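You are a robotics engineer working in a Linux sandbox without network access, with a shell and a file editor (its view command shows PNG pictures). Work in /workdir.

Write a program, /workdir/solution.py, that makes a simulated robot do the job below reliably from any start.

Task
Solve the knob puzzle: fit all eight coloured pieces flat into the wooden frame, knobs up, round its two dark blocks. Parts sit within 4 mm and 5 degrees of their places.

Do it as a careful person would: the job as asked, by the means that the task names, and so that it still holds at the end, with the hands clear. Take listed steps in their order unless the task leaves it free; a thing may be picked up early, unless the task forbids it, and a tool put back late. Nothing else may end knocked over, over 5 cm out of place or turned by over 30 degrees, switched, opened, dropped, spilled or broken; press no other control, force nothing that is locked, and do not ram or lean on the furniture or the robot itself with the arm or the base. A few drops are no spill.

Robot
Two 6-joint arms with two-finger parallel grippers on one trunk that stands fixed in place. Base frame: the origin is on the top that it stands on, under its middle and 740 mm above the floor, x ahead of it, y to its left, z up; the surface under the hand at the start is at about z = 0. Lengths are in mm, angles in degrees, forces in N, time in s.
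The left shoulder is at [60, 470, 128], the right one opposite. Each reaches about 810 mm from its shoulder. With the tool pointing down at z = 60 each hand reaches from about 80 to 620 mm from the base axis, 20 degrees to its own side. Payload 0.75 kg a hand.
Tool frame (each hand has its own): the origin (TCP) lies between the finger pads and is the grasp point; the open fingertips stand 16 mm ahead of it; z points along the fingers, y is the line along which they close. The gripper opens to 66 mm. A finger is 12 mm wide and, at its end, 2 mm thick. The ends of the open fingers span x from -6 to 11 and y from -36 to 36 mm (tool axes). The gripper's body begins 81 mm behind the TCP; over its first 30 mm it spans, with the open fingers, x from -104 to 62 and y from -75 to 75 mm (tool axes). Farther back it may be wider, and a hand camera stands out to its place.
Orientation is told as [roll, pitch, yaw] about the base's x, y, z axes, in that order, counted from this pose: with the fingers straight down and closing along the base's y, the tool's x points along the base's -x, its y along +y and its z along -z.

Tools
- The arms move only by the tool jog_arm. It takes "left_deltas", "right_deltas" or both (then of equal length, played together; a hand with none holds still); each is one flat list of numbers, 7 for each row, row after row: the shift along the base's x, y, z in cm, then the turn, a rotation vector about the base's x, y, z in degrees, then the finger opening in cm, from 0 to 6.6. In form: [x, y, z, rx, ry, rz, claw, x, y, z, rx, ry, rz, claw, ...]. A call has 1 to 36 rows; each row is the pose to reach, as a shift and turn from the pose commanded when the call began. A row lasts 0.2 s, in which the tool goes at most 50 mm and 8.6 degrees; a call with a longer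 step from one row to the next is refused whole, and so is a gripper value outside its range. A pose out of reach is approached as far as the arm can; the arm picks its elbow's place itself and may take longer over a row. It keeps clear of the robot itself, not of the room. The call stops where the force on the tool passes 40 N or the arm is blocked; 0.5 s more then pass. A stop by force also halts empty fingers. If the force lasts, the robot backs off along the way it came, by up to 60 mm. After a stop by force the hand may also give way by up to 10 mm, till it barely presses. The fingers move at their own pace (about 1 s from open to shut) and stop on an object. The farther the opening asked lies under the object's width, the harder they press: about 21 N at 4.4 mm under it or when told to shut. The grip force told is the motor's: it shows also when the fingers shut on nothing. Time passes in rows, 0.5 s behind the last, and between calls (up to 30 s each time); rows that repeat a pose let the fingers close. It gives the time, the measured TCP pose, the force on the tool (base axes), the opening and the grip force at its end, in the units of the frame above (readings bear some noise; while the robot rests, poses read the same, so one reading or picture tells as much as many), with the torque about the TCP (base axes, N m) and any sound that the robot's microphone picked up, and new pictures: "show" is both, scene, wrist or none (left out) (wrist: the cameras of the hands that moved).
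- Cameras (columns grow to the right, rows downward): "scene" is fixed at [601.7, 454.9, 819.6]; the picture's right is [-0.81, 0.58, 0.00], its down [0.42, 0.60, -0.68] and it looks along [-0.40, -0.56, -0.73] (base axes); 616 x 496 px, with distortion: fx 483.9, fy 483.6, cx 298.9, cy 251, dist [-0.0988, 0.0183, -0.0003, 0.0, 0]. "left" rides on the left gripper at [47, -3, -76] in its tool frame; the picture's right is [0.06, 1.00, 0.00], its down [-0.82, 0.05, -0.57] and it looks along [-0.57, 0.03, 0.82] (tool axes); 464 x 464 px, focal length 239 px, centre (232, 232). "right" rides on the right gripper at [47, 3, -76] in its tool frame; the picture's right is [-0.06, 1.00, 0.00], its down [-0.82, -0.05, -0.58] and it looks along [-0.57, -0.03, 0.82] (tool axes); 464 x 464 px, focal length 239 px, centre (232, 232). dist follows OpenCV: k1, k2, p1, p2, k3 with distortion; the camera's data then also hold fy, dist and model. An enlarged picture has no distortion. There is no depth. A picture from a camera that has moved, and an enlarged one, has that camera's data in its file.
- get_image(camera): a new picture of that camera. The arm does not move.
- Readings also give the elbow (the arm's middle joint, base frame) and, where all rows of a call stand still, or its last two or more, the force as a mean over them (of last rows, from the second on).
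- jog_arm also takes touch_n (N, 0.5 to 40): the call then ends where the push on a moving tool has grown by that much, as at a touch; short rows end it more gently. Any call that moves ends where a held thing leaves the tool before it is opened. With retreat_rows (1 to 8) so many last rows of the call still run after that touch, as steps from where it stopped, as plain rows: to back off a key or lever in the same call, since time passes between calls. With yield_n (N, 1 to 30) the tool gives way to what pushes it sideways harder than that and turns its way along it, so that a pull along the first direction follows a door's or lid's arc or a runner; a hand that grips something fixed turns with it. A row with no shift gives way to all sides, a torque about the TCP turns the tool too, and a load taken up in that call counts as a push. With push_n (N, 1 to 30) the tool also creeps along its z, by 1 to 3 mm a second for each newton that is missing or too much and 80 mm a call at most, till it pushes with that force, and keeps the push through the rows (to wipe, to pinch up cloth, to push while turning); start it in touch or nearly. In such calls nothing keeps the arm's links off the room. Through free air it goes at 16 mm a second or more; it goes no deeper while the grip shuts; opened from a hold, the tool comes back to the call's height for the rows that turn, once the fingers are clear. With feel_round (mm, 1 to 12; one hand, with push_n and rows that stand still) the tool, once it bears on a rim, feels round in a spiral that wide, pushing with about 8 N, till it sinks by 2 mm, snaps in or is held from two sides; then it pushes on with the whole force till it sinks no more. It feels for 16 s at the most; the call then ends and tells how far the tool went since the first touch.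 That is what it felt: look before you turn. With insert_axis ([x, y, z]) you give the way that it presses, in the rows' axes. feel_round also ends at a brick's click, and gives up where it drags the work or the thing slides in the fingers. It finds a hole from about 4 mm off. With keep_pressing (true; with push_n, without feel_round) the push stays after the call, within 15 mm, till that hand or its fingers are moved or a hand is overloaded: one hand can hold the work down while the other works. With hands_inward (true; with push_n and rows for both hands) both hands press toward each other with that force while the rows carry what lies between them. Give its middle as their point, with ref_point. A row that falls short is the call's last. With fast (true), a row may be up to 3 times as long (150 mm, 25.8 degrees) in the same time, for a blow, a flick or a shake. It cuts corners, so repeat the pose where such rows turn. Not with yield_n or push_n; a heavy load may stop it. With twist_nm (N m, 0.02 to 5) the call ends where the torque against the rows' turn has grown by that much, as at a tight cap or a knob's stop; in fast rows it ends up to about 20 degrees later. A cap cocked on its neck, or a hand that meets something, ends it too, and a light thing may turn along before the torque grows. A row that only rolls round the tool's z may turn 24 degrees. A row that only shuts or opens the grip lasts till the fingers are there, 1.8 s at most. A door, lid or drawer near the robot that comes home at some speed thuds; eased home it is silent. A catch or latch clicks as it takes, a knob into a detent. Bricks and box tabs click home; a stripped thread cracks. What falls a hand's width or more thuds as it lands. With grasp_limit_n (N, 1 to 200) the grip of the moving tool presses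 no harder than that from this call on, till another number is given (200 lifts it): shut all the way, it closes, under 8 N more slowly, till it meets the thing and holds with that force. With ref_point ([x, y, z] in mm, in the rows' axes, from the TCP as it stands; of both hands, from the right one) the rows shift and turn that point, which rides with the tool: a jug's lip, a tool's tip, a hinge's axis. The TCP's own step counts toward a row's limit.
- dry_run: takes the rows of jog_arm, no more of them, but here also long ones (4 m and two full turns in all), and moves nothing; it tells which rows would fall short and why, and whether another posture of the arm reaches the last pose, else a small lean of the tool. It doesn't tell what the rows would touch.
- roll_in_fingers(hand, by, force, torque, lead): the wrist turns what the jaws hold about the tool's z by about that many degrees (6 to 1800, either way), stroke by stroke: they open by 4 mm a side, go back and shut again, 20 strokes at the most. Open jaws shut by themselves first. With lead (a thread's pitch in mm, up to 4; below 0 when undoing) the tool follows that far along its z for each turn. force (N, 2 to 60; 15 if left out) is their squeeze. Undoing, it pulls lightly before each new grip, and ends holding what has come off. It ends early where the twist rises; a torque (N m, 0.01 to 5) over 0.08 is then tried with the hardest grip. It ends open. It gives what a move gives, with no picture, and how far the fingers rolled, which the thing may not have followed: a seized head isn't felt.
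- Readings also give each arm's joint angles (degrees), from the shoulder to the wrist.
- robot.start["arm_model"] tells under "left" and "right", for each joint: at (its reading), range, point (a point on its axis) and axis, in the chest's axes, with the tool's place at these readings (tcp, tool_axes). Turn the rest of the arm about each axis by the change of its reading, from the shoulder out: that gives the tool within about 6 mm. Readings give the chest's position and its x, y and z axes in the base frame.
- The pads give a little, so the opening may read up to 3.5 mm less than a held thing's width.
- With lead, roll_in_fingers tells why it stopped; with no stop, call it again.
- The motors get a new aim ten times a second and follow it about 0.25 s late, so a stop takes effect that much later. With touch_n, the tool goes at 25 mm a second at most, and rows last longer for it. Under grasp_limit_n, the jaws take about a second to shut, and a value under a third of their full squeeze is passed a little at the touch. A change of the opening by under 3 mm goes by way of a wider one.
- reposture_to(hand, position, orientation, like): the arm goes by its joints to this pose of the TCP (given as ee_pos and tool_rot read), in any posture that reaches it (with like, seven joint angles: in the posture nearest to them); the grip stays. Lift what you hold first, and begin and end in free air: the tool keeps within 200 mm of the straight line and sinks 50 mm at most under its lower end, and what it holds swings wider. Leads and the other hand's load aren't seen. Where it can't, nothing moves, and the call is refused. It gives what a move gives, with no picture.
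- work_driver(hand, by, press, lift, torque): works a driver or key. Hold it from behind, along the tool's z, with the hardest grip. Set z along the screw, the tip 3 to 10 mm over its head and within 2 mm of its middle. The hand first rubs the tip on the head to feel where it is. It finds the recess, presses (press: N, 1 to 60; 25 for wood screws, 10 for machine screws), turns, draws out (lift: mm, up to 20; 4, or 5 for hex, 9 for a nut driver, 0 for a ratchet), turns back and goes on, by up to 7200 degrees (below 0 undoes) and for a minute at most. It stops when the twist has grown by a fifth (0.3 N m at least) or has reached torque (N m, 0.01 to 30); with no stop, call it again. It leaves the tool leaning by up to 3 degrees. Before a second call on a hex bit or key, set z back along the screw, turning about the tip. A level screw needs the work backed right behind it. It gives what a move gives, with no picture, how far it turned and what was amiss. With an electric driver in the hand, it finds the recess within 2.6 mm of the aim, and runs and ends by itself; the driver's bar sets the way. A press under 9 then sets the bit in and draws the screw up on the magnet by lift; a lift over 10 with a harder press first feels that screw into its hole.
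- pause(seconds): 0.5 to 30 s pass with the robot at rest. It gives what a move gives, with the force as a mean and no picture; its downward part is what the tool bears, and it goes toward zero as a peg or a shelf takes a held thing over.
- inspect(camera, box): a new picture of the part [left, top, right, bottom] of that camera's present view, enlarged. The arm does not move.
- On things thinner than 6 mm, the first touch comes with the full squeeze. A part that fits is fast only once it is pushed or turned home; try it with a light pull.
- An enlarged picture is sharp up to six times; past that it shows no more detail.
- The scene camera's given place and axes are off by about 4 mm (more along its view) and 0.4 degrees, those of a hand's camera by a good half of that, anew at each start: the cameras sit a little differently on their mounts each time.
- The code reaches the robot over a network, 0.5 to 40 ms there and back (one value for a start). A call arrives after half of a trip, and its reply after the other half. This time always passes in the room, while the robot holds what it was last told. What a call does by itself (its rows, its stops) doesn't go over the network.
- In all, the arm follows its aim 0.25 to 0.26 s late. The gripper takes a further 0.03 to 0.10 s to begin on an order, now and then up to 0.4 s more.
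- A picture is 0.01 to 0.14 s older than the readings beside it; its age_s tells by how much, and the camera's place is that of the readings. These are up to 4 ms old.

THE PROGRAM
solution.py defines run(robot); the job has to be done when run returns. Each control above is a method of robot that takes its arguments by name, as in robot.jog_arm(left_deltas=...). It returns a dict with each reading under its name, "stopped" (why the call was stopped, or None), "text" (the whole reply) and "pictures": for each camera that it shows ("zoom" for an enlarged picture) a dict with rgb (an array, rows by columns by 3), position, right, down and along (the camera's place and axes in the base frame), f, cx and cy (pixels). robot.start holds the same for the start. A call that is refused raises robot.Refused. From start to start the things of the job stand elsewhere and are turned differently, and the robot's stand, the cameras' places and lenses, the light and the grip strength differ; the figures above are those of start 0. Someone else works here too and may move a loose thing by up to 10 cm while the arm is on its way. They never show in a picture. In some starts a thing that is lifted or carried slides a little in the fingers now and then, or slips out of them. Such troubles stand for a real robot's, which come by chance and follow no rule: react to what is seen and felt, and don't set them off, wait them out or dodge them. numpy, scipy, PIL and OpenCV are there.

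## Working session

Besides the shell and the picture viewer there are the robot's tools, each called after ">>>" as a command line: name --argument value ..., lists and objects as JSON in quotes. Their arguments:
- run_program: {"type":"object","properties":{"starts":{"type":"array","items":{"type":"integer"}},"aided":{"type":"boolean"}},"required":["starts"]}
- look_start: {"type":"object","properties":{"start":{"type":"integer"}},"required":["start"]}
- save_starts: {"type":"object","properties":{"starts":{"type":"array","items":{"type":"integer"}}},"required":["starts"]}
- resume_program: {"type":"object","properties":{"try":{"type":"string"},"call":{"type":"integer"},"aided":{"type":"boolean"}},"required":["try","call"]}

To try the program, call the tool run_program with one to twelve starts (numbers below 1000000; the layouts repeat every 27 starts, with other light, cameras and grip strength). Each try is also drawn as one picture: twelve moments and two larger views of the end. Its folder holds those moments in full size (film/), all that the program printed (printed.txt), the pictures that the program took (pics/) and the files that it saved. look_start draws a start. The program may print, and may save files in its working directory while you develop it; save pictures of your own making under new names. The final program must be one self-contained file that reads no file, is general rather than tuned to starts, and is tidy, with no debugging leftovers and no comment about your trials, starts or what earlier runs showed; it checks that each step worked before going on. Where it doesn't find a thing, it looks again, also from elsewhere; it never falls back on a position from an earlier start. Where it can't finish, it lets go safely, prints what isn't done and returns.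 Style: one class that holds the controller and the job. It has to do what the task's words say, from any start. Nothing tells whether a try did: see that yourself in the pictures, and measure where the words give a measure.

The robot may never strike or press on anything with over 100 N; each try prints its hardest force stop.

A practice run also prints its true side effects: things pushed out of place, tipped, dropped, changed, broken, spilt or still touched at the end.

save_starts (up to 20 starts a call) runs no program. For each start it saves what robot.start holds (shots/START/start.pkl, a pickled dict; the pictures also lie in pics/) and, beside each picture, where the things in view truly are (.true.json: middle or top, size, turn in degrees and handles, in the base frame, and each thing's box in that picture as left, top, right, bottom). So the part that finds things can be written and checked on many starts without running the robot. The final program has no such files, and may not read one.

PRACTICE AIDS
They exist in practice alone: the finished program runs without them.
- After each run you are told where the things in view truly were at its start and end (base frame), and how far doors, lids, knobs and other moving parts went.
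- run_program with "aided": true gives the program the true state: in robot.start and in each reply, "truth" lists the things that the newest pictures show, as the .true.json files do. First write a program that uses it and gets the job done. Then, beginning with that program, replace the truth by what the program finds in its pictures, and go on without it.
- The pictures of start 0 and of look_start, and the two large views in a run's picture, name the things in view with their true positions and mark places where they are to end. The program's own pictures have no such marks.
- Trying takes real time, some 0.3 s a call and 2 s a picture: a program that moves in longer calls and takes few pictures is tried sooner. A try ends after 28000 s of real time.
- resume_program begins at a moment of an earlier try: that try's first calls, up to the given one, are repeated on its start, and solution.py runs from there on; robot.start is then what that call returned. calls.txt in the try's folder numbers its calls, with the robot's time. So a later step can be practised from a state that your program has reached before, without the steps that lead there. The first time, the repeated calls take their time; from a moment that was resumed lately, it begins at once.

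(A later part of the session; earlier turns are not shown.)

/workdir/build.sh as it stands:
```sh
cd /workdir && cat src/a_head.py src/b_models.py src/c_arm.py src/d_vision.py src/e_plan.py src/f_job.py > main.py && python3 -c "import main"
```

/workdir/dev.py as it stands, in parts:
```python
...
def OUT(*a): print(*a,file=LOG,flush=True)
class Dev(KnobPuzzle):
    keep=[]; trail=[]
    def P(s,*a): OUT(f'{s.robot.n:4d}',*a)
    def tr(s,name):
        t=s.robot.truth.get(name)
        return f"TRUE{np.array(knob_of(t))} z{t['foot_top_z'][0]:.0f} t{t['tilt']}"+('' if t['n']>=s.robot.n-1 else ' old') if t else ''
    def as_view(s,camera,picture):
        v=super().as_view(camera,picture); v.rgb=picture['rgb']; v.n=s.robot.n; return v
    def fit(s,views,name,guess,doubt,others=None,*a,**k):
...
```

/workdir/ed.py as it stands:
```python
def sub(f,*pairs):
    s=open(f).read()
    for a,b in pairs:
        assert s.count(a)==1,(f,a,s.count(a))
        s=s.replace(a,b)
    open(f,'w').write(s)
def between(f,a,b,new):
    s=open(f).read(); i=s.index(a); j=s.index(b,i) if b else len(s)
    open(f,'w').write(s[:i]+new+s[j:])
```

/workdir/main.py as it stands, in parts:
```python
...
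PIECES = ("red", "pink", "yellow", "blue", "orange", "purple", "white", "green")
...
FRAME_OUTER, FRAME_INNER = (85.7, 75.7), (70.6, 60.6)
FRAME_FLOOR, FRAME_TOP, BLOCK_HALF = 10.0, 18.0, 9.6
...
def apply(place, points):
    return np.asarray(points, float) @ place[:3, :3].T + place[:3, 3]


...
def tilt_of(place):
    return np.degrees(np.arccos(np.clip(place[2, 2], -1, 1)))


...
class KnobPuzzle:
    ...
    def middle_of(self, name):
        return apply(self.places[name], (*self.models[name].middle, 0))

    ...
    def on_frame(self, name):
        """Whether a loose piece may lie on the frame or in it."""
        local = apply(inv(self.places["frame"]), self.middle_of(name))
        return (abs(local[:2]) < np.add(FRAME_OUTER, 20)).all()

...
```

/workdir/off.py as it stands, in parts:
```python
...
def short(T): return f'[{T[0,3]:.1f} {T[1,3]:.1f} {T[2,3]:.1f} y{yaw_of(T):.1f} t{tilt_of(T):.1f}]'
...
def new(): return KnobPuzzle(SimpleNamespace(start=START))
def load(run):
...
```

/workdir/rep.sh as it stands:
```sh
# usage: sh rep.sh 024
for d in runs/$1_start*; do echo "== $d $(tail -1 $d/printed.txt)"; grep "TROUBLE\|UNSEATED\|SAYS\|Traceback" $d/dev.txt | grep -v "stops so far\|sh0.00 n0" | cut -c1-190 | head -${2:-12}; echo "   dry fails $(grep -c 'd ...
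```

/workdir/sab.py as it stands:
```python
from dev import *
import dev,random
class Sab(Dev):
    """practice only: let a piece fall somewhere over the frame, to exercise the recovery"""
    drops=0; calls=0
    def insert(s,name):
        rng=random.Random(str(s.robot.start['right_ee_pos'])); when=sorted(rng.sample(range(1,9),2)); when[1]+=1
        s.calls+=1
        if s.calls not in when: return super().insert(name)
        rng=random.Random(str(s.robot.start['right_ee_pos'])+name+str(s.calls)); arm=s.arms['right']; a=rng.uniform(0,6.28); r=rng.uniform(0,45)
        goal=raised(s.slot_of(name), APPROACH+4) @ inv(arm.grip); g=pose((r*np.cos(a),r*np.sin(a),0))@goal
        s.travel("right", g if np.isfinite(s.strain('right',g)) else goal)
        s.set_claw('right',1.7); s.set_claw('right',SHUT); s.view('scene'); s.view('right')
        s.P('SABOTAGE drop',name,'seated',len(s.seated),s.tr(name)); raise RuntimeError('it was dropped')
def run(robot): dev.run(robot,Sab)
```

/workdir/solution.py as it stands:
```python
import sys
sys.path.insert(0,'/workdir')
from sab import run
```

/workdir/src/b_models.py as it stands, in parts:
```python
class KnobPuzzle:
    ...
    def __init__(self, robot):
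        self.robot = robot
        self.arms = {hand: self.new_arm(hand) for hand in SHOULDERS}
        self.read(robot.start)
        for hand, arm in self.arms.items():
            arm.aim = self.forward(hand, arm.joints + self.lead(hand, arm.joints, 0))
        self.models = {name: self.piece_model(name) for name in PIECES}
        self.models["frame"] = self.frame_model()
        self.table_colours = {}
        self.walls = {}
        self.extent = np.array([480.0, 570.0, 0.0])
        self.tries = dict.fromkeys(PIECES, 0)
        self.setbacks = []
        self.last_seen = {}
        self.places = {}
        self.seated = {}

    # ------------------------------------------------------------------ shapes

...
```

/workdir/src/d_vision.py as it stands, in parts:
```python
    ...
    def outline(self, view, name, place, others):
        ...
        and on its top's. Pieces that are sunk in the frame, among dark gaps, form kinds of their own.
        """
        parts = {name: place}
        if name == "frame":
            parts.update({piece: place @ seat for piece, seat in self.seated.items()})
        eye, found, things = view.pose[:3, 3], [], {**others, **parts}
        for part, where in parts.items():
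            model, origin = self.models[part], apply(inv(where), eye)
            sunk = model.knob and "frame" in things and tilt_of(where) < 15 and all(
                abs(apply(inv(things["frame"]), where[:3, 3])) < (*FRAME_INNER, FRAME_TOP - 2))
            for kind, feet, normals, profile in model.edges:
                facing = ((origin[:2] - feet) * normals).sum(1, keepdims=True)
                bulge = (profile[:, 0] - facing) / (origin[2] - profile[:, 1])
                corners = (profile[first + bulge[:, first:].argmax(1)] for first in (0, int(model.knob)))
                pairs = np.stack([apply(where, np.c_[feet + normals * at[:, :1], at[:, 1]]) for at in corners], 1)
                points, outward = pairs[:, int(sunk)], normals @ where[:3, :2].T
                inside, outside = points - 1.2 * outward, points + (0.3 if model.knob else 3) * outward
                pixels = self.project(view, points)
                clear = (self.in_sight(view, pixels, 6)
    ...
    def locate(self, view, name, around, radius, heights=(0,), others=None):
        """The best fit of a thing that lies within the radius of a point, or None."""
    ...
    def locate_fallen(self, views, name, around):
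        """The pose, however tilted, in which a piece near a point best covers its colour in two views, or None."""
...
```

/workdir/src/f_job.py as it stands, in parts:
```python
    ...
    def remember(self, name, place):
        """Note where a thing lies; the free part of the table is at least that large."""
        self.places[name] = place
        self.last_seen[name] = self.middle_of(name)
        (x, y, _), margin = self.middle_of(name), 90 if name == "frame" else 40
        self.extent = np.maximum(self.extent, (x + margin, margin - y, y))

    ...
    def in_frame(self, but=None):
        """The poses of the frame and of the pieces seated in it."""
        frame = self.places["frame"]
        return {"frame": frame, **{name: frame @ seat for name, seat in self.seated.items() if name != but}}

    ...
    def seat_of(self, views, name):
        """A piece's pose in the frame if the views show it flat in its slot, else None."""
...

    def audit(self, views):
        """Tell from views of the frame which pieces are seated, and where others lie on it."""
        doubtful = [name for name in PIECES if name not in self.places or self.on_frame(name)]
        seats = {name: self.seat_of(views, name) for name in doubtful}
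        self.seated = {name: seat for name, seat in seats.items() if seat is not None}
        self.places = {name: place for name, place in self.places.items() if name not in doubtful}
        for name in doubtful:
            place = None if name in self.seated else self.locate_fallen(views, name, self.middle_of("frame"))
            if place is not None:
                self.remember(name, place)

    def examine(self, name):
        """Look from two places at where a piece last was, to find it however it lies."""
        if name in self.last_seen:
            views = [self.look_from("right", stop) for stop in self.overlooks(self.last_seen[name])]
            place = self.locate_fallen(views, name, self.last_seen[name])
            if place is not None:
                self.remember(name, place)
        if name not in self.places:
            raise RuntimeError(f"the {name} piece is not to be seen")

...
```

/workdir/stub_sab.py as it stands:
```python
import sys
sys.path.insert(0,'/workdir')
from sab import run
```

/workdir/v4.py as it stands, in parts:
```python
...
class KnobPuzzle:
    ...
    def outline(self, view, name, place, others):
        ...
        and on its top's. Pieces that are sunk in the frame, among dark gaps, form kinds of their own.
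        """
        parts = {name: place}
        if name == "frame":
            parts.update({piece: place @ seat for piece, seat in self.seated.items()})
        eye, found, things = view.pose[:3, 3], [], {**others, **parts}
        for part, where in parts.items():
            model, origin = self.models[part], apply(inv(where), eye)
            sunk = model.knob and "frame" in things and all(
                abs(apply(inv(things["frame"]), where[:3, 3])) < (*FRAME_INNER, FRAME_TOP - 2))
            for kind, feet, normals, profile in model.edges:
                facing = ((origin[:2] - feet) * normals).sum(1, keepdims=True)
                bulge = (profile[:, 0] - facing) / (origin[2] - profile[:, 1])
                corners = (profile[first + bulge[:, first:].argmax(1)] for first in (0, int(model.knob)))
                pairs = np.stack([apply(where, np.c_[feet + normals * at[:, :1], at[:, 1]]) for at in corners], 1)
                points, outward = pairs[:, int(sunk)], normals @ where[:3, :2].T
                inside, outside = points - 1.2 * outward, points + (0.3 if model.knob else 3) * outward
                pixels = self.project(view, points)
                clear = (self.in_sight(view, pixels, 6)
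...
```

>>> run_program --starts '[228,229,234,236,237,238]' --aided true

```text
start 228: the program ran to its end; ended at 2407 s after 1685 calls; force stops 0; side effects: none; picture: runs/031_start228/film.png
truly, at the start (base frame, mm): wooden puzzle frame middle [334.0, -268.0, 9.0], turned 19.0 degrees; red puzzle piece middle [324.0, 40.0, 16.0], turned 142.0 degrees; blue puzzle piece middle [511.0, -308.0, 16.0], turned 126.0 degrees; yellow puzzle piece middle [227.0, -437.0, 16.0], turned -165.0 degrees; green puzzle piece middle [626.0, -94.0, 16.0], turned -99.0 degrees; orange puzzle piece middle [121.0, -289.0, 16.0], turned -115.0 degrees; pink puzzle piece middle [416.0, -12.0, 16.0], turned -31.0 degrees; purple puzzle piece middle [443.0, -436.0, 16.0], turned -36.0 degrees; white puzzle piece middle [497.0, -177.0, 16.0], turned -53.0 degrees; brown capacitor middle [361.0, 211.0, 29.0], turned -90.0 degrees; green terminal block middle [413.0, 213.0, 20.0], turned -90.0 degrees; yellow fuse middle [361.0, 247.0, 19.0], turned -90.0 degrees; green terminal block middle [413.0, 255.0, 20.0], turned -90.0 degrees; pink parts holder middle [385.0, 255.0, 8.0], turned -90.0 degrees; blue fuse middle [361.0, 275.0, 19.0], turned -90.0 degrees; red fuse middle [361.0, 303.0, 19.0], turned -90.0 degrees
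truly, at the end (base frame, mm): wooden puzzle frame middle [336.0, -267.0, 9.0], turned 19.0 degrees; red puzzle piece middle [387.0, -291.0, 26.0], turned 20.0 degrees; blue puzzle piece middle [340.0, -244.0, 26.0], turned 19.0 degrees; yellow puzzle piece middle [374.0, -221.0, 26.0], turned 19.0 degrees; green puzzle piece middle [321.0, -314.0, 26.0], turned 19.0 degrees; orange puzzle piece middle [308.0, -244.0, 26.0], turned 19.0 degrees; pink puzzle piece middle [377.0, -263.0, 26.0], turned 19.0 degrees; purple puzzle piece middle [233.0, -291.0, 24.0], turned 12.0 degrees; white puzzle piece middle [320.0, -283.0, 26.0], turned 19.0 degrees; red fuse middle [361.0, 303.0, 19.0], turned -90.0 degrees; blue fuse middle [361.0, 275.0, 19.0], turned -90.0 degrees; yellow fuse middle [361.0, 247.0, 19.0], turned -90.0 degrees; green terminal block middle [413.0, 297.0, 20.0], turned -90.0 degrees; brown capacitor middle [361.0, 211.0, 29.0], turned -90.0 degrees; pink parts holder middle [385.0, 255.0, 8.0], turned -90.0 degrees; green terminal block middle [413.0, 255.0, 20.0], turned -90.0 degrees
Looking again, since it was dropped.
Looking again, since can't multiply sequence by non-int of type 'numpy.bool'.
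Looking again, since it was dropped.
Looking again, since the green piece was lost from sight.
Looking again, since can't multiply sequence by non-int of type 'numpy.bool'.
Looking again, since can't multiply sequence by non-int of type 'numpy.bool'.
Looking again, since can't multiply sequence by non-int of type 'numpy.bool'.
Looking again, since can't multiply sequence by non-int of type 'numpy.bool'.
Looking again, since can't multiply sequence by non-int of type 'numpy.bool'.
Looking again, since can't multiply sequence by non-int of type 'numpy.bool'.
Looking again, since can't multiply sequence by non-int of type 'numpy.bool'.
Looking again, since can't multiply sequence by non-int of type 'numpy.bool'.
Looking again, since can't multiply sequence by non-int of type 'numpy.bool'.
Looking again, since can't multiply sequence by non-int of type 'numpy.bool'.
Looking again, since can't multiply sequence by non-int of type 'numpy.bool'.
Looking again, since can't multiply sequence by non-int of type 'numpy.bool'.
Looking again, since can't multiply sequence by non-int of type 'numpy.bool'.
Looking again, since can't multiply sequence by non-int of type 'numpy.bool'.
Looking again, since can't multiply sequence by non-int of type 'numpy.bool'.
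Looking again, since can't multiply sequence by non-int of type 'numpy.bool'.
Looking again, since can't multiply sequence by non-int of type 'numpy.bool'.
Looking again, since can't multiply sequence by non-int of type 'numpy.bool'.
Not done: seating purple.
seated 7 calls 1685

start 229: the program ran to its end; ended at 2783 s after 1924 calls; force stops 0; side effects: none; picture: runs/031_start229/film.png
truly, at the start (base frame, mm): wooden puzzle frame middle [355.0, -295.0, 9.0], turned -87.0 degrees; red puzzle piece middle [280.0, -129.0, 16.0], turned 156.0 degrees; blue puzzle piece middle [532.0, -313.0, 16.0], turned 163.0 degrees; yellow puzzle piece middle [500.0, -217.0, 16.0], turned 40.0 degrees; green puzzle piece middle [212.0, 57.0, 16.0], turned -103.0 degrees; orange puzzle piece middle [119.0, -181.0, 16.0], turned -124.0 degrees; pink puzzle piece middle [390.0, -18.0, 16.0], turned -68.0 degrees; purple puzzle piece middle [407.0, -498.0, 16.0], turned 155.0 degrees; white puzzle piece middle [492.0, -128.0, 16.0], turned 168.0 degrees; brown capacitor middle [361.0, 211.0, 29.0], turned -90.0 degrees; green terminal block middle [413.0, 213.0, 20.0], turned -90.0 degrees; yellow fuse middle [361.0, 247.0, 19.0], turned -90.0 degrees; blue fuse middle [361.0, 275.0, 19.0], turned -90.0 degrees; pink parts holder middle [385.0, 255.0, 8.0], turned -90.0 degrees; red fuse middle [361.0, 303.0, 19.0], turned -90.0 degrees; green terminal block middle [413.0, 297.0, 20.0], turned -90.0 degrees
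truly, at the end (base frame, mm): wooden puzzle frame middle [357.0, -295.0, 9.0], turned -87.0 degrees; red puzzle piece middle [319.0, -338.0, 26.0], turned -87.0 degrees; blue puzzle piece middle [400.0, -304.0, 31.0], turned -88.0 degrees; yellow puzzle piece middle [390.0, -344.0, 26.0], turned -87.0 degrees; green puzzle piece middle [315.0, -267.0, 26.0], turned -87.0 degrees; orange puzzle piece middle [386.0, -270.0, 41.0], turned -92.0 degrees; pink puzzle piece middle [349.0, -336.0, 26.0], turned -88.0 degrees; purple puzzle piece middle [375.0, -246.0, 26.0], turned -87.0 degrees; white puzzle piece middle [345.0, -277.0, 26.0], turned -87.0 degrees; red fuse middle [361.0, 303.0, 19.0], turned -90.0 degrees; blue fuse middle [361.0, 275.0, 19.0], turned -90.0 degrees; yellow fuse middle [361.0, 247.0, 19.0], turned -90.0 degrees; green terminal block middle [413.0, 297.0, 20.0], turned -90.0 degrees; brown capacitor middle [361.0, 211.0, 29.0], turned -90.0 degrees; pink parts holder middle [385.0, 255.0, 8.0], turned -90.0 degrees; green terminal block middle [413.0, 213.0, 20.0], turned -90.0 degrees
Looking again, since it was dropped.
Looking again, since can't multiply sequence by non-int of type 'numpy.bool'.
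Looking again, since can't multiply sequence by non-int of type 'numpy.bool'.
Looking again, since can't multiply sequence by non-int of type 'numpy.bool'.
Looking again, since can't multiply sequence by non-int of type 'numpy.bool'.
Looking again, since can't multiply sequence by non-int of type 'numpy.bool'.
Looking again, since can't multiply sequence by non-int of type 'numpy.bool'.
Looking again, since the purple piece was lost from sight.
Looking again, since it was dropped.
Looking again, since the pink piece does not go in.
Looking again, since can't multiply sequence by non-int of type 'numpy.bool'.
Looking again, since can't multiply sequence by non-int of type 'numpy.bool'.
Looking again, since can't multiply sequence by non-int of type 'numpy.bool'.
Looking again, since can't multiply sequence by non-int of type 'numpy.bool'.
Looking again, since can't multiply sequence by non-int of type 'numpy.bool'.
Looking again, since something is in the right hand's way.
Looking again, since can't multiply sequence by non-int of type 'numpy.bool'.
Looking again, since can't multiply sequence by non-int of type 'numpy.bool'.
Looking again, since can't multiply sequence by non-int of type 'numpy.bool'.
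Looking again, since can't multiply sequence by non-int of type 'numpy.bool'.
Looking again, since can't multiply sequence by non-int of type 'numpy.bool'.
Looking again, since something is in the right hand's way.
Looking again, since can't multiply sequence by non-int of type 'numpy.bool'.
Looking again, since can't multiply sequence by non-int of type 'numpy.bool'.
Not done: seating blue, seating orange.
seated 6 calls 1924

start 234: the program ran to its end; ended at 2638 s after 1808 calls; force stops 0; side effects: none; picture: runs/031_start234/film.png
truly, at the start (base frame, mm): wooden puzzle frame middle [367.0, -206.0, 9.0], turned -164.0 degrees; red puzzle piece middle [148.0, 98.0, 16.0], turned -71.0 degrees; blue puzzle piece middle [400.0, -402.0, 16.0], turned -26.0 degrees; yellow puzzle piece middle [149.0, -244.0, 16.0], turned 83.0 degrees; green puzzle piece middle [224.0, -107.0, 16.0], turned -84.0 degrees; orange puzzle piece middle [260.0, -489.0, 16.0], turned -41.0 degrees; pink puzzle piece middle [143.0, -98.0, 16.0], turned -31.0 degrees; purple puzzle piece middle [221.0, -360.0, 16.0], turned -59.0 degrees; white puzzle piece middle [333.0, 33.0, 16.0], turned -163.0 degrees; control board leaflet middle [514.0, 490.0, 133.0], turned -90.0 degrees; green terminal block middle [313.0, 297.0, 20.0], turned -90.0 degrees; purple stepper driver middle [315.0, 649.0, 12.0], turned -180.0 degrees; green terminal block middle [313.0, 255.0, 20.0], turned -90.0 degrees; blue fuse middle [261.0, 275.0, 19.0], turned -90.0 degrees; pink parts holder middle [285.0, 255.0, 8.0], turned -90.0 degrees; yellow fuse middle [261.0, 247.0, 19.0], turned -90.0 degrees
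truly, at the end (base frame, mm): wooden puzzle frame middle [368.0, -206.0, 9.0], turned -164.0 degrees; red puzzle piece middle [318.0, -178.0, 26.0], turned -164.0 degrees; blue puzzle piece middle [363.0, -228.0, 26.0], turned -164.0 degrees; yellow puzzle piece middle [328.0, -247.0, 26.0], turned -164.0 degrees; green puzzle piece middle [167.0, -113.0, 16.0], turned -97.0 degrees; orange puzzle piece middle [394.0, -229.0, 26.0], turned -164.0 degrees; pink puzzle piece middle [327.0, -206.0, 26.0], turned -164.0 degrees; purple puzzle piece middle [422.0, -210.0, 26.0], turned -164.0 degrees; white puzzle piece middle [379.0, -178.0, 36.0], turned -167.0 degrees; blue fuse middle [261.0, 275.0, 19.0], turned -90.0 degrees; yellow fuse middle [261.0, 247.0, 19.0], turned -90.0 degrees; green terminal block middle [313.0, 255.0, 20.0], turned -90.0 degrees; pink parts holder middle [285.0, 255.0, 8.0], turned -90.0 degrees; brown capacitor middle [261.0, 211.0, 29.0], turned -90.0 degrees; green terminal block middle [313.0, 213.0, 20.0], turned -90.0 degrees; control board leaflet middle [514.0, 490.0, 133.0], turned -90.0 degrees
Looking again, since it was dropped.
Looking again, since can't multiply sequence by non-int of type 'numpy.bool'.
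Looking again, since can't multiply sequence by non-int of type 'numpy.bool'.
Looking again, since can't multiply sequence by non-int of type 'numpy.bool'.
Looking again, since can't multiply sequence by non-int of type 'numpy.bool'.
Looking again, since the green piece is not seen upright in the fingers.
Looking again, since it was dropped.
Looking again, since can't multiply sequence by non-int of type 'numpy.bool'.
Looking again, since can't multiply sequence by non-int of type 'numpy.bool'.
Looking again, since can't multiply sequence by non-int of type 'numpy.bool'.
Looking again, since can't multiply sequence by non-int of type 'numpy.bool'.
Looking again, since can't multiply sequence by non-int of type 'numpy.bool'.
Looking again, since can't multiply sequence by non-int of type 'numpy.bool'.
Looking again, since can't multiply sequence by non-int of type 'numpy.bool'.
Looking again, since something is in the right hand's way.
Looking again, since can't multiply sequence by non-int of type 'numpy.bool'.
Looking again, since can't multiply sequence by non-int of type 'numpy.bool'.
Looking again, since the green piece does not go in.
Looking again, since can't multiply sequence by non-int of type 'numpy.bool'.
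Looking again, since the green piece is not seen upright in the fingers.
Looking again, since can't multiply sequence by non-int of type 'numpy.bool'.
Looking again, since the green piece does not go in.
Looking again, since can't multiply sequence by non-int of type 'numpy.bool'.
Not done: seating white, seating green.
seated 6 calls 1808

start 236: the program ran to its end; ended at 1017 s after 818 calls; force stops 0; side effects: none; picture: runs/031_start236/film.png
truly, at the start (base frame, mm): wooden puzzle frame middle [369.0, -174.0, 9.0], turned -96.0 degrees; red puzzle piece middle [227.0, -137.0, 16.0], turned -96.0 degrees; blue puzzle piece middle [181.0, -314.0, 16.0], turned -94.0 degrees; yellow puzzle piece middle [547.0, -193.0, 16.0], turned 82.0 degrees; green puzzle piece middle [113.0, 38.0, 16.0], turned 157.0 degrees; orange puzzle piece middle [381.0, -369.0, 16.0], turned 92.0 degrees; pink puzzle piece middle [519.0, -337.0, 16.0], turned 84.0 degrees; purple puzzle piece middle [528.0, -459.0, 16.0], turned -44.0 degrees; white puzzle piece middle [448.0, 2.0, 16.0], turned -18.0 degrees; control board leaflet middle [614.0, 490.0, 133.0], turned -90.0 degrees; red fuse middle [361.0, 303.0, 19.0], turned -90.0 degrees; green terminal block middle [413.0, 297.0, 20.0], turned -90.0 degrees; purple stepper driver middle [415.0, 649.0, 12.0], turned -180.0 degrees; blue fuse middle [361.0, 275.0, 19.0], turned -90.0 degrees; green terminal block middle [413.0, 255.0, 20.0], turned -90.0 degrees; black relay middle [335.0, 680.0, 18.0], turned -96.0 degrees
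truly, at the end (base frame, mm): wooden puzzle frame middle [369.0, -173.0, 9.0], turned -96.0 degrees; red puzzle piece middle [325.0, -209.0, 26.0], turned -96.0 degrees; blue puzzle piece middle [388.0, -186.0, 26.0], turned -96.0 degrees; yellow puzzle piece middle [393.0, -227.0, 26.0], turned -97.0 degrees; green puzzle piece middle [333.0, -139.0, 26.0], turned -96.0 degrees; orange puzzle piece middle [402.0, -157.0, 26.0], turned -96.0 degrees; pink puzzle piece middle [354.0, -212.0, 26.0], turned -96.0 degrees; purple puzzle piece middle [395.0, -125.0, 26.0], turned -96.0 degrees; white puzzle piece middle [361.0, -152.0, 26.0], turned -96.0 degrees; red fuse middle [361.0, 303.0, 19.0], turned -90.0 degrees; blue fuse middle [361.0, 275.0, 19.0], turned -90.0 degrees; yellow fuse middle [361.0, 247.0, 19.0], turned -90.0 degrees; green terminal block middle [413.0, 297.0, 20.0], turned -90.0 degrees; brown capacitor middle [361.0, 211.0, 29.0], turned -90.0 degrees; pink parts holder middle [385.0, 255.0, 8.0], turned -90.0 degrees; green terminal block middle [413.0, 255.0, 20.0], turned -90.0 degrees
Looking again, since it was dropped.
Looking again, since it was dropped.
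Looking again, since can't multiply sequence by non-int of type 'numpy.bool'.
All eight pieces are seated.
seated 8 calls 818

start 237: the program ran to its end; ended at 1340 s after 1026 calls; force stops 0; side effects: none; picture: runs/031_start237/film.png
truly, at the start (base frame, mm): wooden puzzle frame middle [499.0, -319.0, 9.0], turned 124.0 degrees; red puzzle piece middle [308.0, -194.0, 16.0], turned -10.0 degrees; blue puzzle piece middle [343.0, -346.0, 16.0], turned 169.0 degrees; yellow puzzle piece middle [236.0, -280.0, 16.0], turned -26.0 degrees; green puzzle piece middle [390.0, -87.0, 16.0], turned 129.0 degrees; orange puzzle piece middle [502.0, -492.0, 16.0], turned 40.0 degrees; pink puzzle piece middle [174.0, -117.0, 16.0], turned 122.0 degrees; purple puzzle piece middle [225.0, -426.0, 16.0], turned 118.0 degrees; white puzzle piece middle [623.0, -64.0, 16.0], turned -104.0 degrees; control board leaflet middle [614.0, 440.0, 133.0], turned -90.0 degrees; purple stepper driver middle [415.0, 599.0, 12.0], turned -180.0 degrees; black relay middle [335.0, 630.0, 18.0], turned -96.0 degrees; purple stepper driver middle [415.0, 657.0, 12.0], turned 95.0 degrees; red fuse middle [361.0, 253.0, 19.0], turned -90.0 degrees; green terminal block middle [413.0, 247.0, 20.0], turned -90.0 degrees; black relay middle [335.0, 705.0, 18.0], turned 2.0 degrees
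truly, at the end (base frame, mm): wooden puzzle frame middle [499.0, -319.0, 9.0], turned 124.0 degrees; red puzzle piece middle [511.0, -263.0, 26.0], turned 124.0 degrees; blue puzzle piece middle [476.0, -322.0, 26.0], turned 124.0 degrees; yellow puzzle piece middle [445.0, -294.0, 26.0], turned 124.0 degrees; green puzzle piece middle [549.0, -321.0, 26.0], turned 124.0 degrees; orange puzzle piece middle [485.0, -352.0, 26.0], turned 124.0 degrees; pink puzzle piece middle [486.0, -280.0, 26.0], turned 124.0 degrees; purple puzzle piece middle [509.0, -372.0, 26.0], turned 124.0 degrees; white puzzle piece middle [519.0, -330.0, 26.0], turned 123.0 degrees; red fuse middle [361.0, 253.0, 19.0], turned -90.0 degrees; blue fuse middle [361.0, 225.0, 19.0], turned -90.0 degrees; green terminal block middle [413.0, 247.0, 20.0], turned -90.0 degrees; yellow fuse middle [361.0, 197.0, 19.0], turned -90.0 degrees; pink parts holder middle [385.0, 205.0, 8.0], turned -90.0 degrees; brown capacitor middle [361.0, 161.0, 29.0], turned -90.0 degrees; green terminal block middle [413.0, 205.0, 20.0], turned -90.0 degrees
Looking again, since the pink piece was lost from sight.
Looking again, since it was dropped.
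Looking again, since can't multiply sequence by non-int of type 'numpy.bool'.
Looking again, since can't multiply sequence by non-int of type 'numpy.bool'.
Looking again, since can't multiply sequence by non-int of type 'numpy.bool'.
Looking again, since it was dropped.
Looking again, since can't multiply sequence by non-int of type 'numpy.bool'.
Looking again, since can't multiply sequence by non-int of type 'numpy.bool'.
Looking again, since can't multiply sequence by non-int of type 'numpy.bool'.
Looking again, since can't multiply sequence by non-int of type 'numpy.bool'.
All eight pieces are seated.
seated 8 calls 1026

start 238: the program ran to its end; ended at 2418 s after 1540 calls; force stops 0; side effects: none; picture: runs/031_start238/film.png
truly, at the start (base frame, mm): wooden puzzle frame middle [379.0, -219.0, 9.0], turned 176.0 degrees; red puzzle piece middle [500.0, 121.0, 16.0], turned -172.0 degrees; blue puzzle piece middle [219.0, -369.0, 16.0], turned -69.0 degrees; yellow puzzle piece middle [560.0, -96.0, 16.0], turned 171.0 degrees; green puzzle piece middle [189.0, 41.0, 16.0], turned 87.0 degrees; orange puzzle piece middle [628.0, -325.0, 16.0], turned 84.0 degrees; pink puzzle piece middle [336.0, 3.0, 16.0], turned -46.0 degrees; purple puzzle piece middle [214.0, -185.0, 16.0], turned 129.0 degrees; white puzzle piece middle [608.0, 8.0, 16.0], turned -49.0 degrees; brown capacitor middle [361.0, 211.0, 29.0], turned -90.0 degrees; green terminal block middle [413.0, 213.0, 20.0], turned -90.0 degrees; yellow fuse middle [361.0, 247.0, 19.0], turned -90.0 degrees; green terminal block middle [413.0, 255.0, 20.0], turned -90.0 degrees; pink parts holder middle [385.0, 255.0, 8.0], turned -90.0 degrees; blue fuse middle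 [361.0, 275.0, 19.0], turned -90.0 degrees; red fuse middle [361.0, 303.0, 19.0], turned -90.0 degrees
truly, at the end (base frame, mm): wooden puzzle frame middle [379.0, -219.0, 9.0], turned 176.0 degrees; red puzzle piece middle [341.0, -176.0, 26.0], turned 176.0 degrees; blue puzzle piece middle [366.0, -238.0, 26.0], turned 176.0 degrees; yellow puzzle piece middle [326.0, -245.0, 26.0], turned 176.0 degrees; green puzzle piece middle [411.0, -180.0, 26.0], turned 176.0 degrees; orange puzzle piece middle [396.0, -232.0, 34.0], turned 176.0 degrees; pink puzzle piece middle [339.0, -206.0, 26.0], turned 176.0 degrees; purple puzzle piece middle [428.0, -241.0, 26.0], turned 176.0 degrees; white puzzle piece middle [393.0, -203.0, 36.0], turned 169.0 degrees; red fuse middle [361.0, 303.0, 19.0], turned -90.0 degrees; blue fuse middle [361.0, 275.0, 19.0], turned -90.0 degrees; yellow fuse middle [361.0, 247.0, 19.0], turned -90.0 degrees; green terminal block middle [413.0, 297.0, 20.0], turned -90.0 degrees; brown capacitor middle [361.0, 211.0, 29.0], turned -90.0 degrees; pink parts holder middle [385.0, 255.0, 8.0], turned -90.0 degrees; green terminal block middle [413.0, 255.0, 20.0], turned -90.0 degrees
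Looking again, since it was dropped.
Looking again, since can't multiply sequence by non-int of type 'numpy.bool'.
Looking again, since can't multiply sequence by non-int of type 'numpy.bool'.
Looking again, since can't multiply sequence by non-int of type 'numpy.bool'.
Looking again, since can't multiply sequence by non-int of type 'numpy.bool'.
Looking again, since can't multiply sequence by non-int of type 'numpy.bool'.
Looking again, since can't multiply sequence by non-int of type 'numpy.bool'.
Looking again, since can't multiply sequence by non-int of type 'numpy.bool'.
Looking again, since it was dropped.
Looking again, since can't multiply sequence by non-int of type 'numpy.bool'.
Looking again, since can't multiply sequence by non-int of type 'numpy.bool'.
Looking again, since can't multiply sequence by non-int of type 'numpy.bool'.
Not done: seating orange, seating purple, seating white, seating green.
seated 4 calls 1540
```

```bash
cd /workdir && cp v4.py solution.py; grep -A14 -m1 Traceback runs/031_start236/dev.txt | tail -9 | cut -c1-150; grep -h "TOPPLE\|toppled\|SABOTAGE" runs/031_start*/dev.txt | cut -c1-110
```

```text
    ~~~~~~~~~~~^^^^^^^^^^^^^^^^^^^^^^^^^^^^^^^^^^^^^^^^
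  File "/workdir/main.py", line 1251, in handle
    if self.pick(name, plan):
       ~~~~~~~~~^^^^^^^^^^^^
  File "/workdir/main.py", line 1101, in pick
    fit = self.locate(view, name, middle, 120, heights, others)
  File "/workdir/dev.py", line 57, in locate
    f=super().locate(view,name,*a,**k); s.P('  locate',view.camera,name,fs(f),s.tr(name)); return f
  File "/workdir/main.py", line 690, in locate
 225 SABOTAGE drop blue seated 2 TRUE[ 342.1 -287.7   11. ] z10 t13
 480 SABOTAGE drop purple seated 4 TRUE[ 225.  -302.5 -167. ] z0 t90
 950 TOPPLE purple [229.3 -287.0 16.6 y11.3 t89.8]
 965   toppled TRUE[ 221.1 -283.3   12. ] z-1 t41
 182 SABOTAGE drop blue seated 2 TRUE[ 398.5 -287.5  -87. ] z10 t10
 630 SABOTAGE drop green seated 3 TRUE[ 302.7 -258.7  -86. ] z10 t8
 392 SABOTAGE drop purple seated 5 TRUE[ 446.2 -201.1 -165. ] z10 t73
 439 TOPPLE purple [425.2 -206.8 17.9 y-160.8 t74.3]
 458   toppled TRUE[ 436.8 -202.  -160. ] z9 t38
 819 SABOTAGE drop white seated 5 TRUE[ 402.8 -153.2 -160. ] z18 t6
 150 SABOTAGE drop pink seated 1 TRUE[ 376. -225. -107.] z8 t10
 365 SABOTAGE drop blue seated 3 TRUE[ 379.5 -166.7  -98. ] z10 t0
 281 SABOTAGE drop orange seated 3 TRUE[ 489.8 -399.8  126. ] z15 t3
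 526 SABOTAGE drop purple seated 4 TRUE[ 521.5 -399.9  125. ] z18 t0
 476 SABOTAGE drop orange seated 6 TRUE[ 397.6 -248.9  173. ] z10 t17
 510 TOPPLE purple [444.5 -233.5 22.2 y3.4 t116.9]
 526   toppled TRUE[ 437.3 -251.7  176. ] z10 t0
 592 TOPPLE purple [429.6 -237.7 29.5 y29.0 t81.5]
 610   toppled TRUE[ 437.3 -251.7  176. ] z10 t0
 675 TOPPLE purple [430.5 -237.1 27.3 y26.1 t82.9]
 692   toppled TRUE[ 437.3 -251.7  176. ] z10 t0
 757 TOPPLE purple [430.8 -237.9 26.5 y28.2 t83.5]
 774   toppled TRUE[ 437.3 -251.7  176. ] z10 t0
 839 TOPPLE purple [431.3 -239.0 24.4 y26.0 t84.1]
 856   toppled TRUE[ 437.3 -251.7  176. ] z10 t0
 922 TOPPLE purple [431.2 -236.7 25.1 y22.8 t83.0]
 937   toppled TRUE[ 437.3 -251.7  176. ] z10 t0
 961 TOPPLE purple [430.4 -238.4 26.5 y26.3 t82.4]
 978   toppled TRUE[ 437.3 -251.7  176. ] z10 t0
1188 SABOTAGE drop white seated 5 TRUE[ 412.6 -206.8  169. ] z-5 t47
1227 TOPPLE green [422.3 -192.2 50.1 y-127.6 t75.3]
1246   toppled TRUE[ 401.7 -169.3  176. ] z10 t0
1270 TOPPLE green [422.6 -192.1 48.6 y-127.9 t75.8]
1289   toppled TRUE[ 401.7 -169.3  176. ] z10 t0
1313 TOPPLE green [422.2 -191.6 48.2 y-127.8 t77.5]
1332   toppled TRUE[ 401.7 -169.3  176. ] z10 t0
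1400 TOPPLE green [422.3 -191.7 48.3 y-128.4 t75.5]
1419   toppled TRUE[ 401.7 -169.3  176. ] z10 t0
1487 TOPPLE green [423.7 -191.7 47.8 y-128.6 t78.1]
1506   toppled TRUE[ 401.7 -169.3  176. ] z10 t0
```

```bash
cd /workdir && python - <<'EOF'
from ed import *
sub('src/d_vision.py',('''            sunk = model.knob and "frame" in things and tilt_of(where) < 15 and all(
                abs(apply(inv(things["frame"]), where[:3, 3])) < (*FRAME_INNER, FRAME_TOP - 2))
''','''            sunk = model.knob and "frame" in things and all(
                (tilt_of(where) < 15, *abs(apply(inv(things["frame"]), where[:3, 3])) < (*FRAME_INNER, FRAME_TOP - 2)))
'''))
sub('src/b_models.py',('''        self.seated = {}
''','''        self.seated = {}
        self.confirmed = set()
'''))
between('src/f_job.py','    def audit(self','    def examine','''    def audit(self, views):
        """Tell from views of the frame which pieces are seated, and where others lie on it.

        While a loose piece lies on the frame, it may hide those that were confirmed before; they are judged later.
        """
        seats = {name: self.seat_of(views, name) for name in PIECES if name not in self.places or self.on_frame(name)}
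        self.places = {name: place for name, place in self.places.items() if name not in seats}
        for name in sorted(seats, key=lambda name: name in self.confirmed):
            covered = any(self.on_frame(other) for other in PIECES if other in self.places)
            if seats[name] is not None:
                self.seated[name] = seats[name]
                self.confirmed.add(name)
            elif not (covered and name in self.confirmed):
                self.seated.pop(name, None)
                self.confirmed.discard(name)
                place = self.locate_fallen(views, name, self.middle_of("frame"))
                if place is not None:
                    self.remember(name, place)

''')
EOF
sh build.sh; awk 'length>120{print FILENAME": "FNR": "length}' src/*.py; cat > t35.py <<'EOF'
from off import *
p=new(); out=[]
for i,(run,name,views,frame,t,ft) in enumerate(pickle.load(open('fallen.pkl','rb'))[:8]):
    p.places={'frame':frame}; P=p.locate_fallen(views,name,frame[:3,3]); p.remember(name,P)
    views[1].arm.tilt_doubt=.6; p.arms['right'].joints=np.array([0,0,90,0,90,0.])
    f=p.locate(views[1],name,p.middle_of(name),120,(0,10,22),p.in_frame())
    print(name,t['tilt'],short(P),f and (short(f.place),round(f.share,2),f.count))
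EOF
python t35.py; cp stub_sab.py solution.py
```

```text
Traceback (most recent call last):
  File "<string>", line 1, in <module>
    import main
  File "/workdir/main.py", line 558
    (tilt_of(where) < 15, *abs(apply(inv(things["frame"]), where[:3, 3])) < (*FRAME_INNER, FRAME_TOP - 2)))
                                                                          ^
SyntaxError: invalid syntax
Traceback (most recent call last):
  File "/workdir/t35.py", line 1, in <module>
    from off import *
  File "/workdir/off.py", line 2, in <module>
    from main import *
  File "/workdir/main.py", line 558
    (tilt_of(where) < 15, *abs(apply(inv(things["frame"]), where[:3, 3])) < (*FRAME_INNER, FRAME_TOP - 2)))
                                                                          ^
SyntaxError: invalid syntax
```

```bash
cd /workdir && python - <<'EOF'
from ed import *
between('src/d_vision.py','            sunk = model.knob and','            for kind, feet','''            sunk = bool(model.knob and "frame" in things and tilt_of(where) < 15 and all(
                abs(apply(inv(things["frame"]), where[:3, 3])) < (*FRAME_INNER, FRAME_TOP - 2)))
''')
EOF
sh build.sh; awk 'length>120{print FILENAME": "FNR": "length}' src/*.py; python t35.py
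```

```text
orange 0 [287.6 -204.5 20.0 y18.1 t3.5] ('[287.3 -203.8 18.6 y18.4 t0.1]', np.float64(0.99), np.int64(91))
white 41 [278.4 -281.8 29.8 y16.6 t41.0] ('[278.1 -281.6 30.5 y16.2 t41.3]', np.float64(1.0), np.int64(67))
blue 10 [397.2 -287.9 17.3 y-88.9 t13.5] ('[397.2 -288.5 16.9 y-88.3 t13.6]', np.float64(1.0), np.int64(51))
purple 90 [385.5 -237.4 22.2 y-73.2 t87.8] ('[385.7 -237.4 15.7 y-78.4 t87.9]', np.float64(0.76), np.int64(56))
pink 12 [416.3 -286.2 16.2 y-21.6 t14.2] ('[419.3 -285.7 10.4 y-19.6 t6.2]', np.float64(0.96), np.int64(82))
orange 38 [423.5 -250.4 22.5 y-49.4 t36.0] ('[423.8 -252.7 25.9 y-51.3 t36.0]', np.float64(0.81), np.int64(44))
yellow 18 [446.6 -292.8 20.8 y-170.9 t19.5] ('[447.3 -293.3 19.4 y-170.5 t17.2]', np.float64(0.98), np.int64(65))
blue 28 [437.0 -271.3 23.4 y-165.7 t31.0] ('[436.1 -270.8 26.5 y-166.0 t30.7]', np.float64(0.92), np.int64(80))
```

```bash
cd /workdir && python - <<'EOF'
from ed import *
sub('dev.py',("class Dev(KnobPuzzle):","main.print=lambda t: None if t.startswith('Looking') else print(t)\nclass Dev(KnobPuzzle):"))
EOF
cp stub_sab.py solution.py
```

```text
(no output)
```

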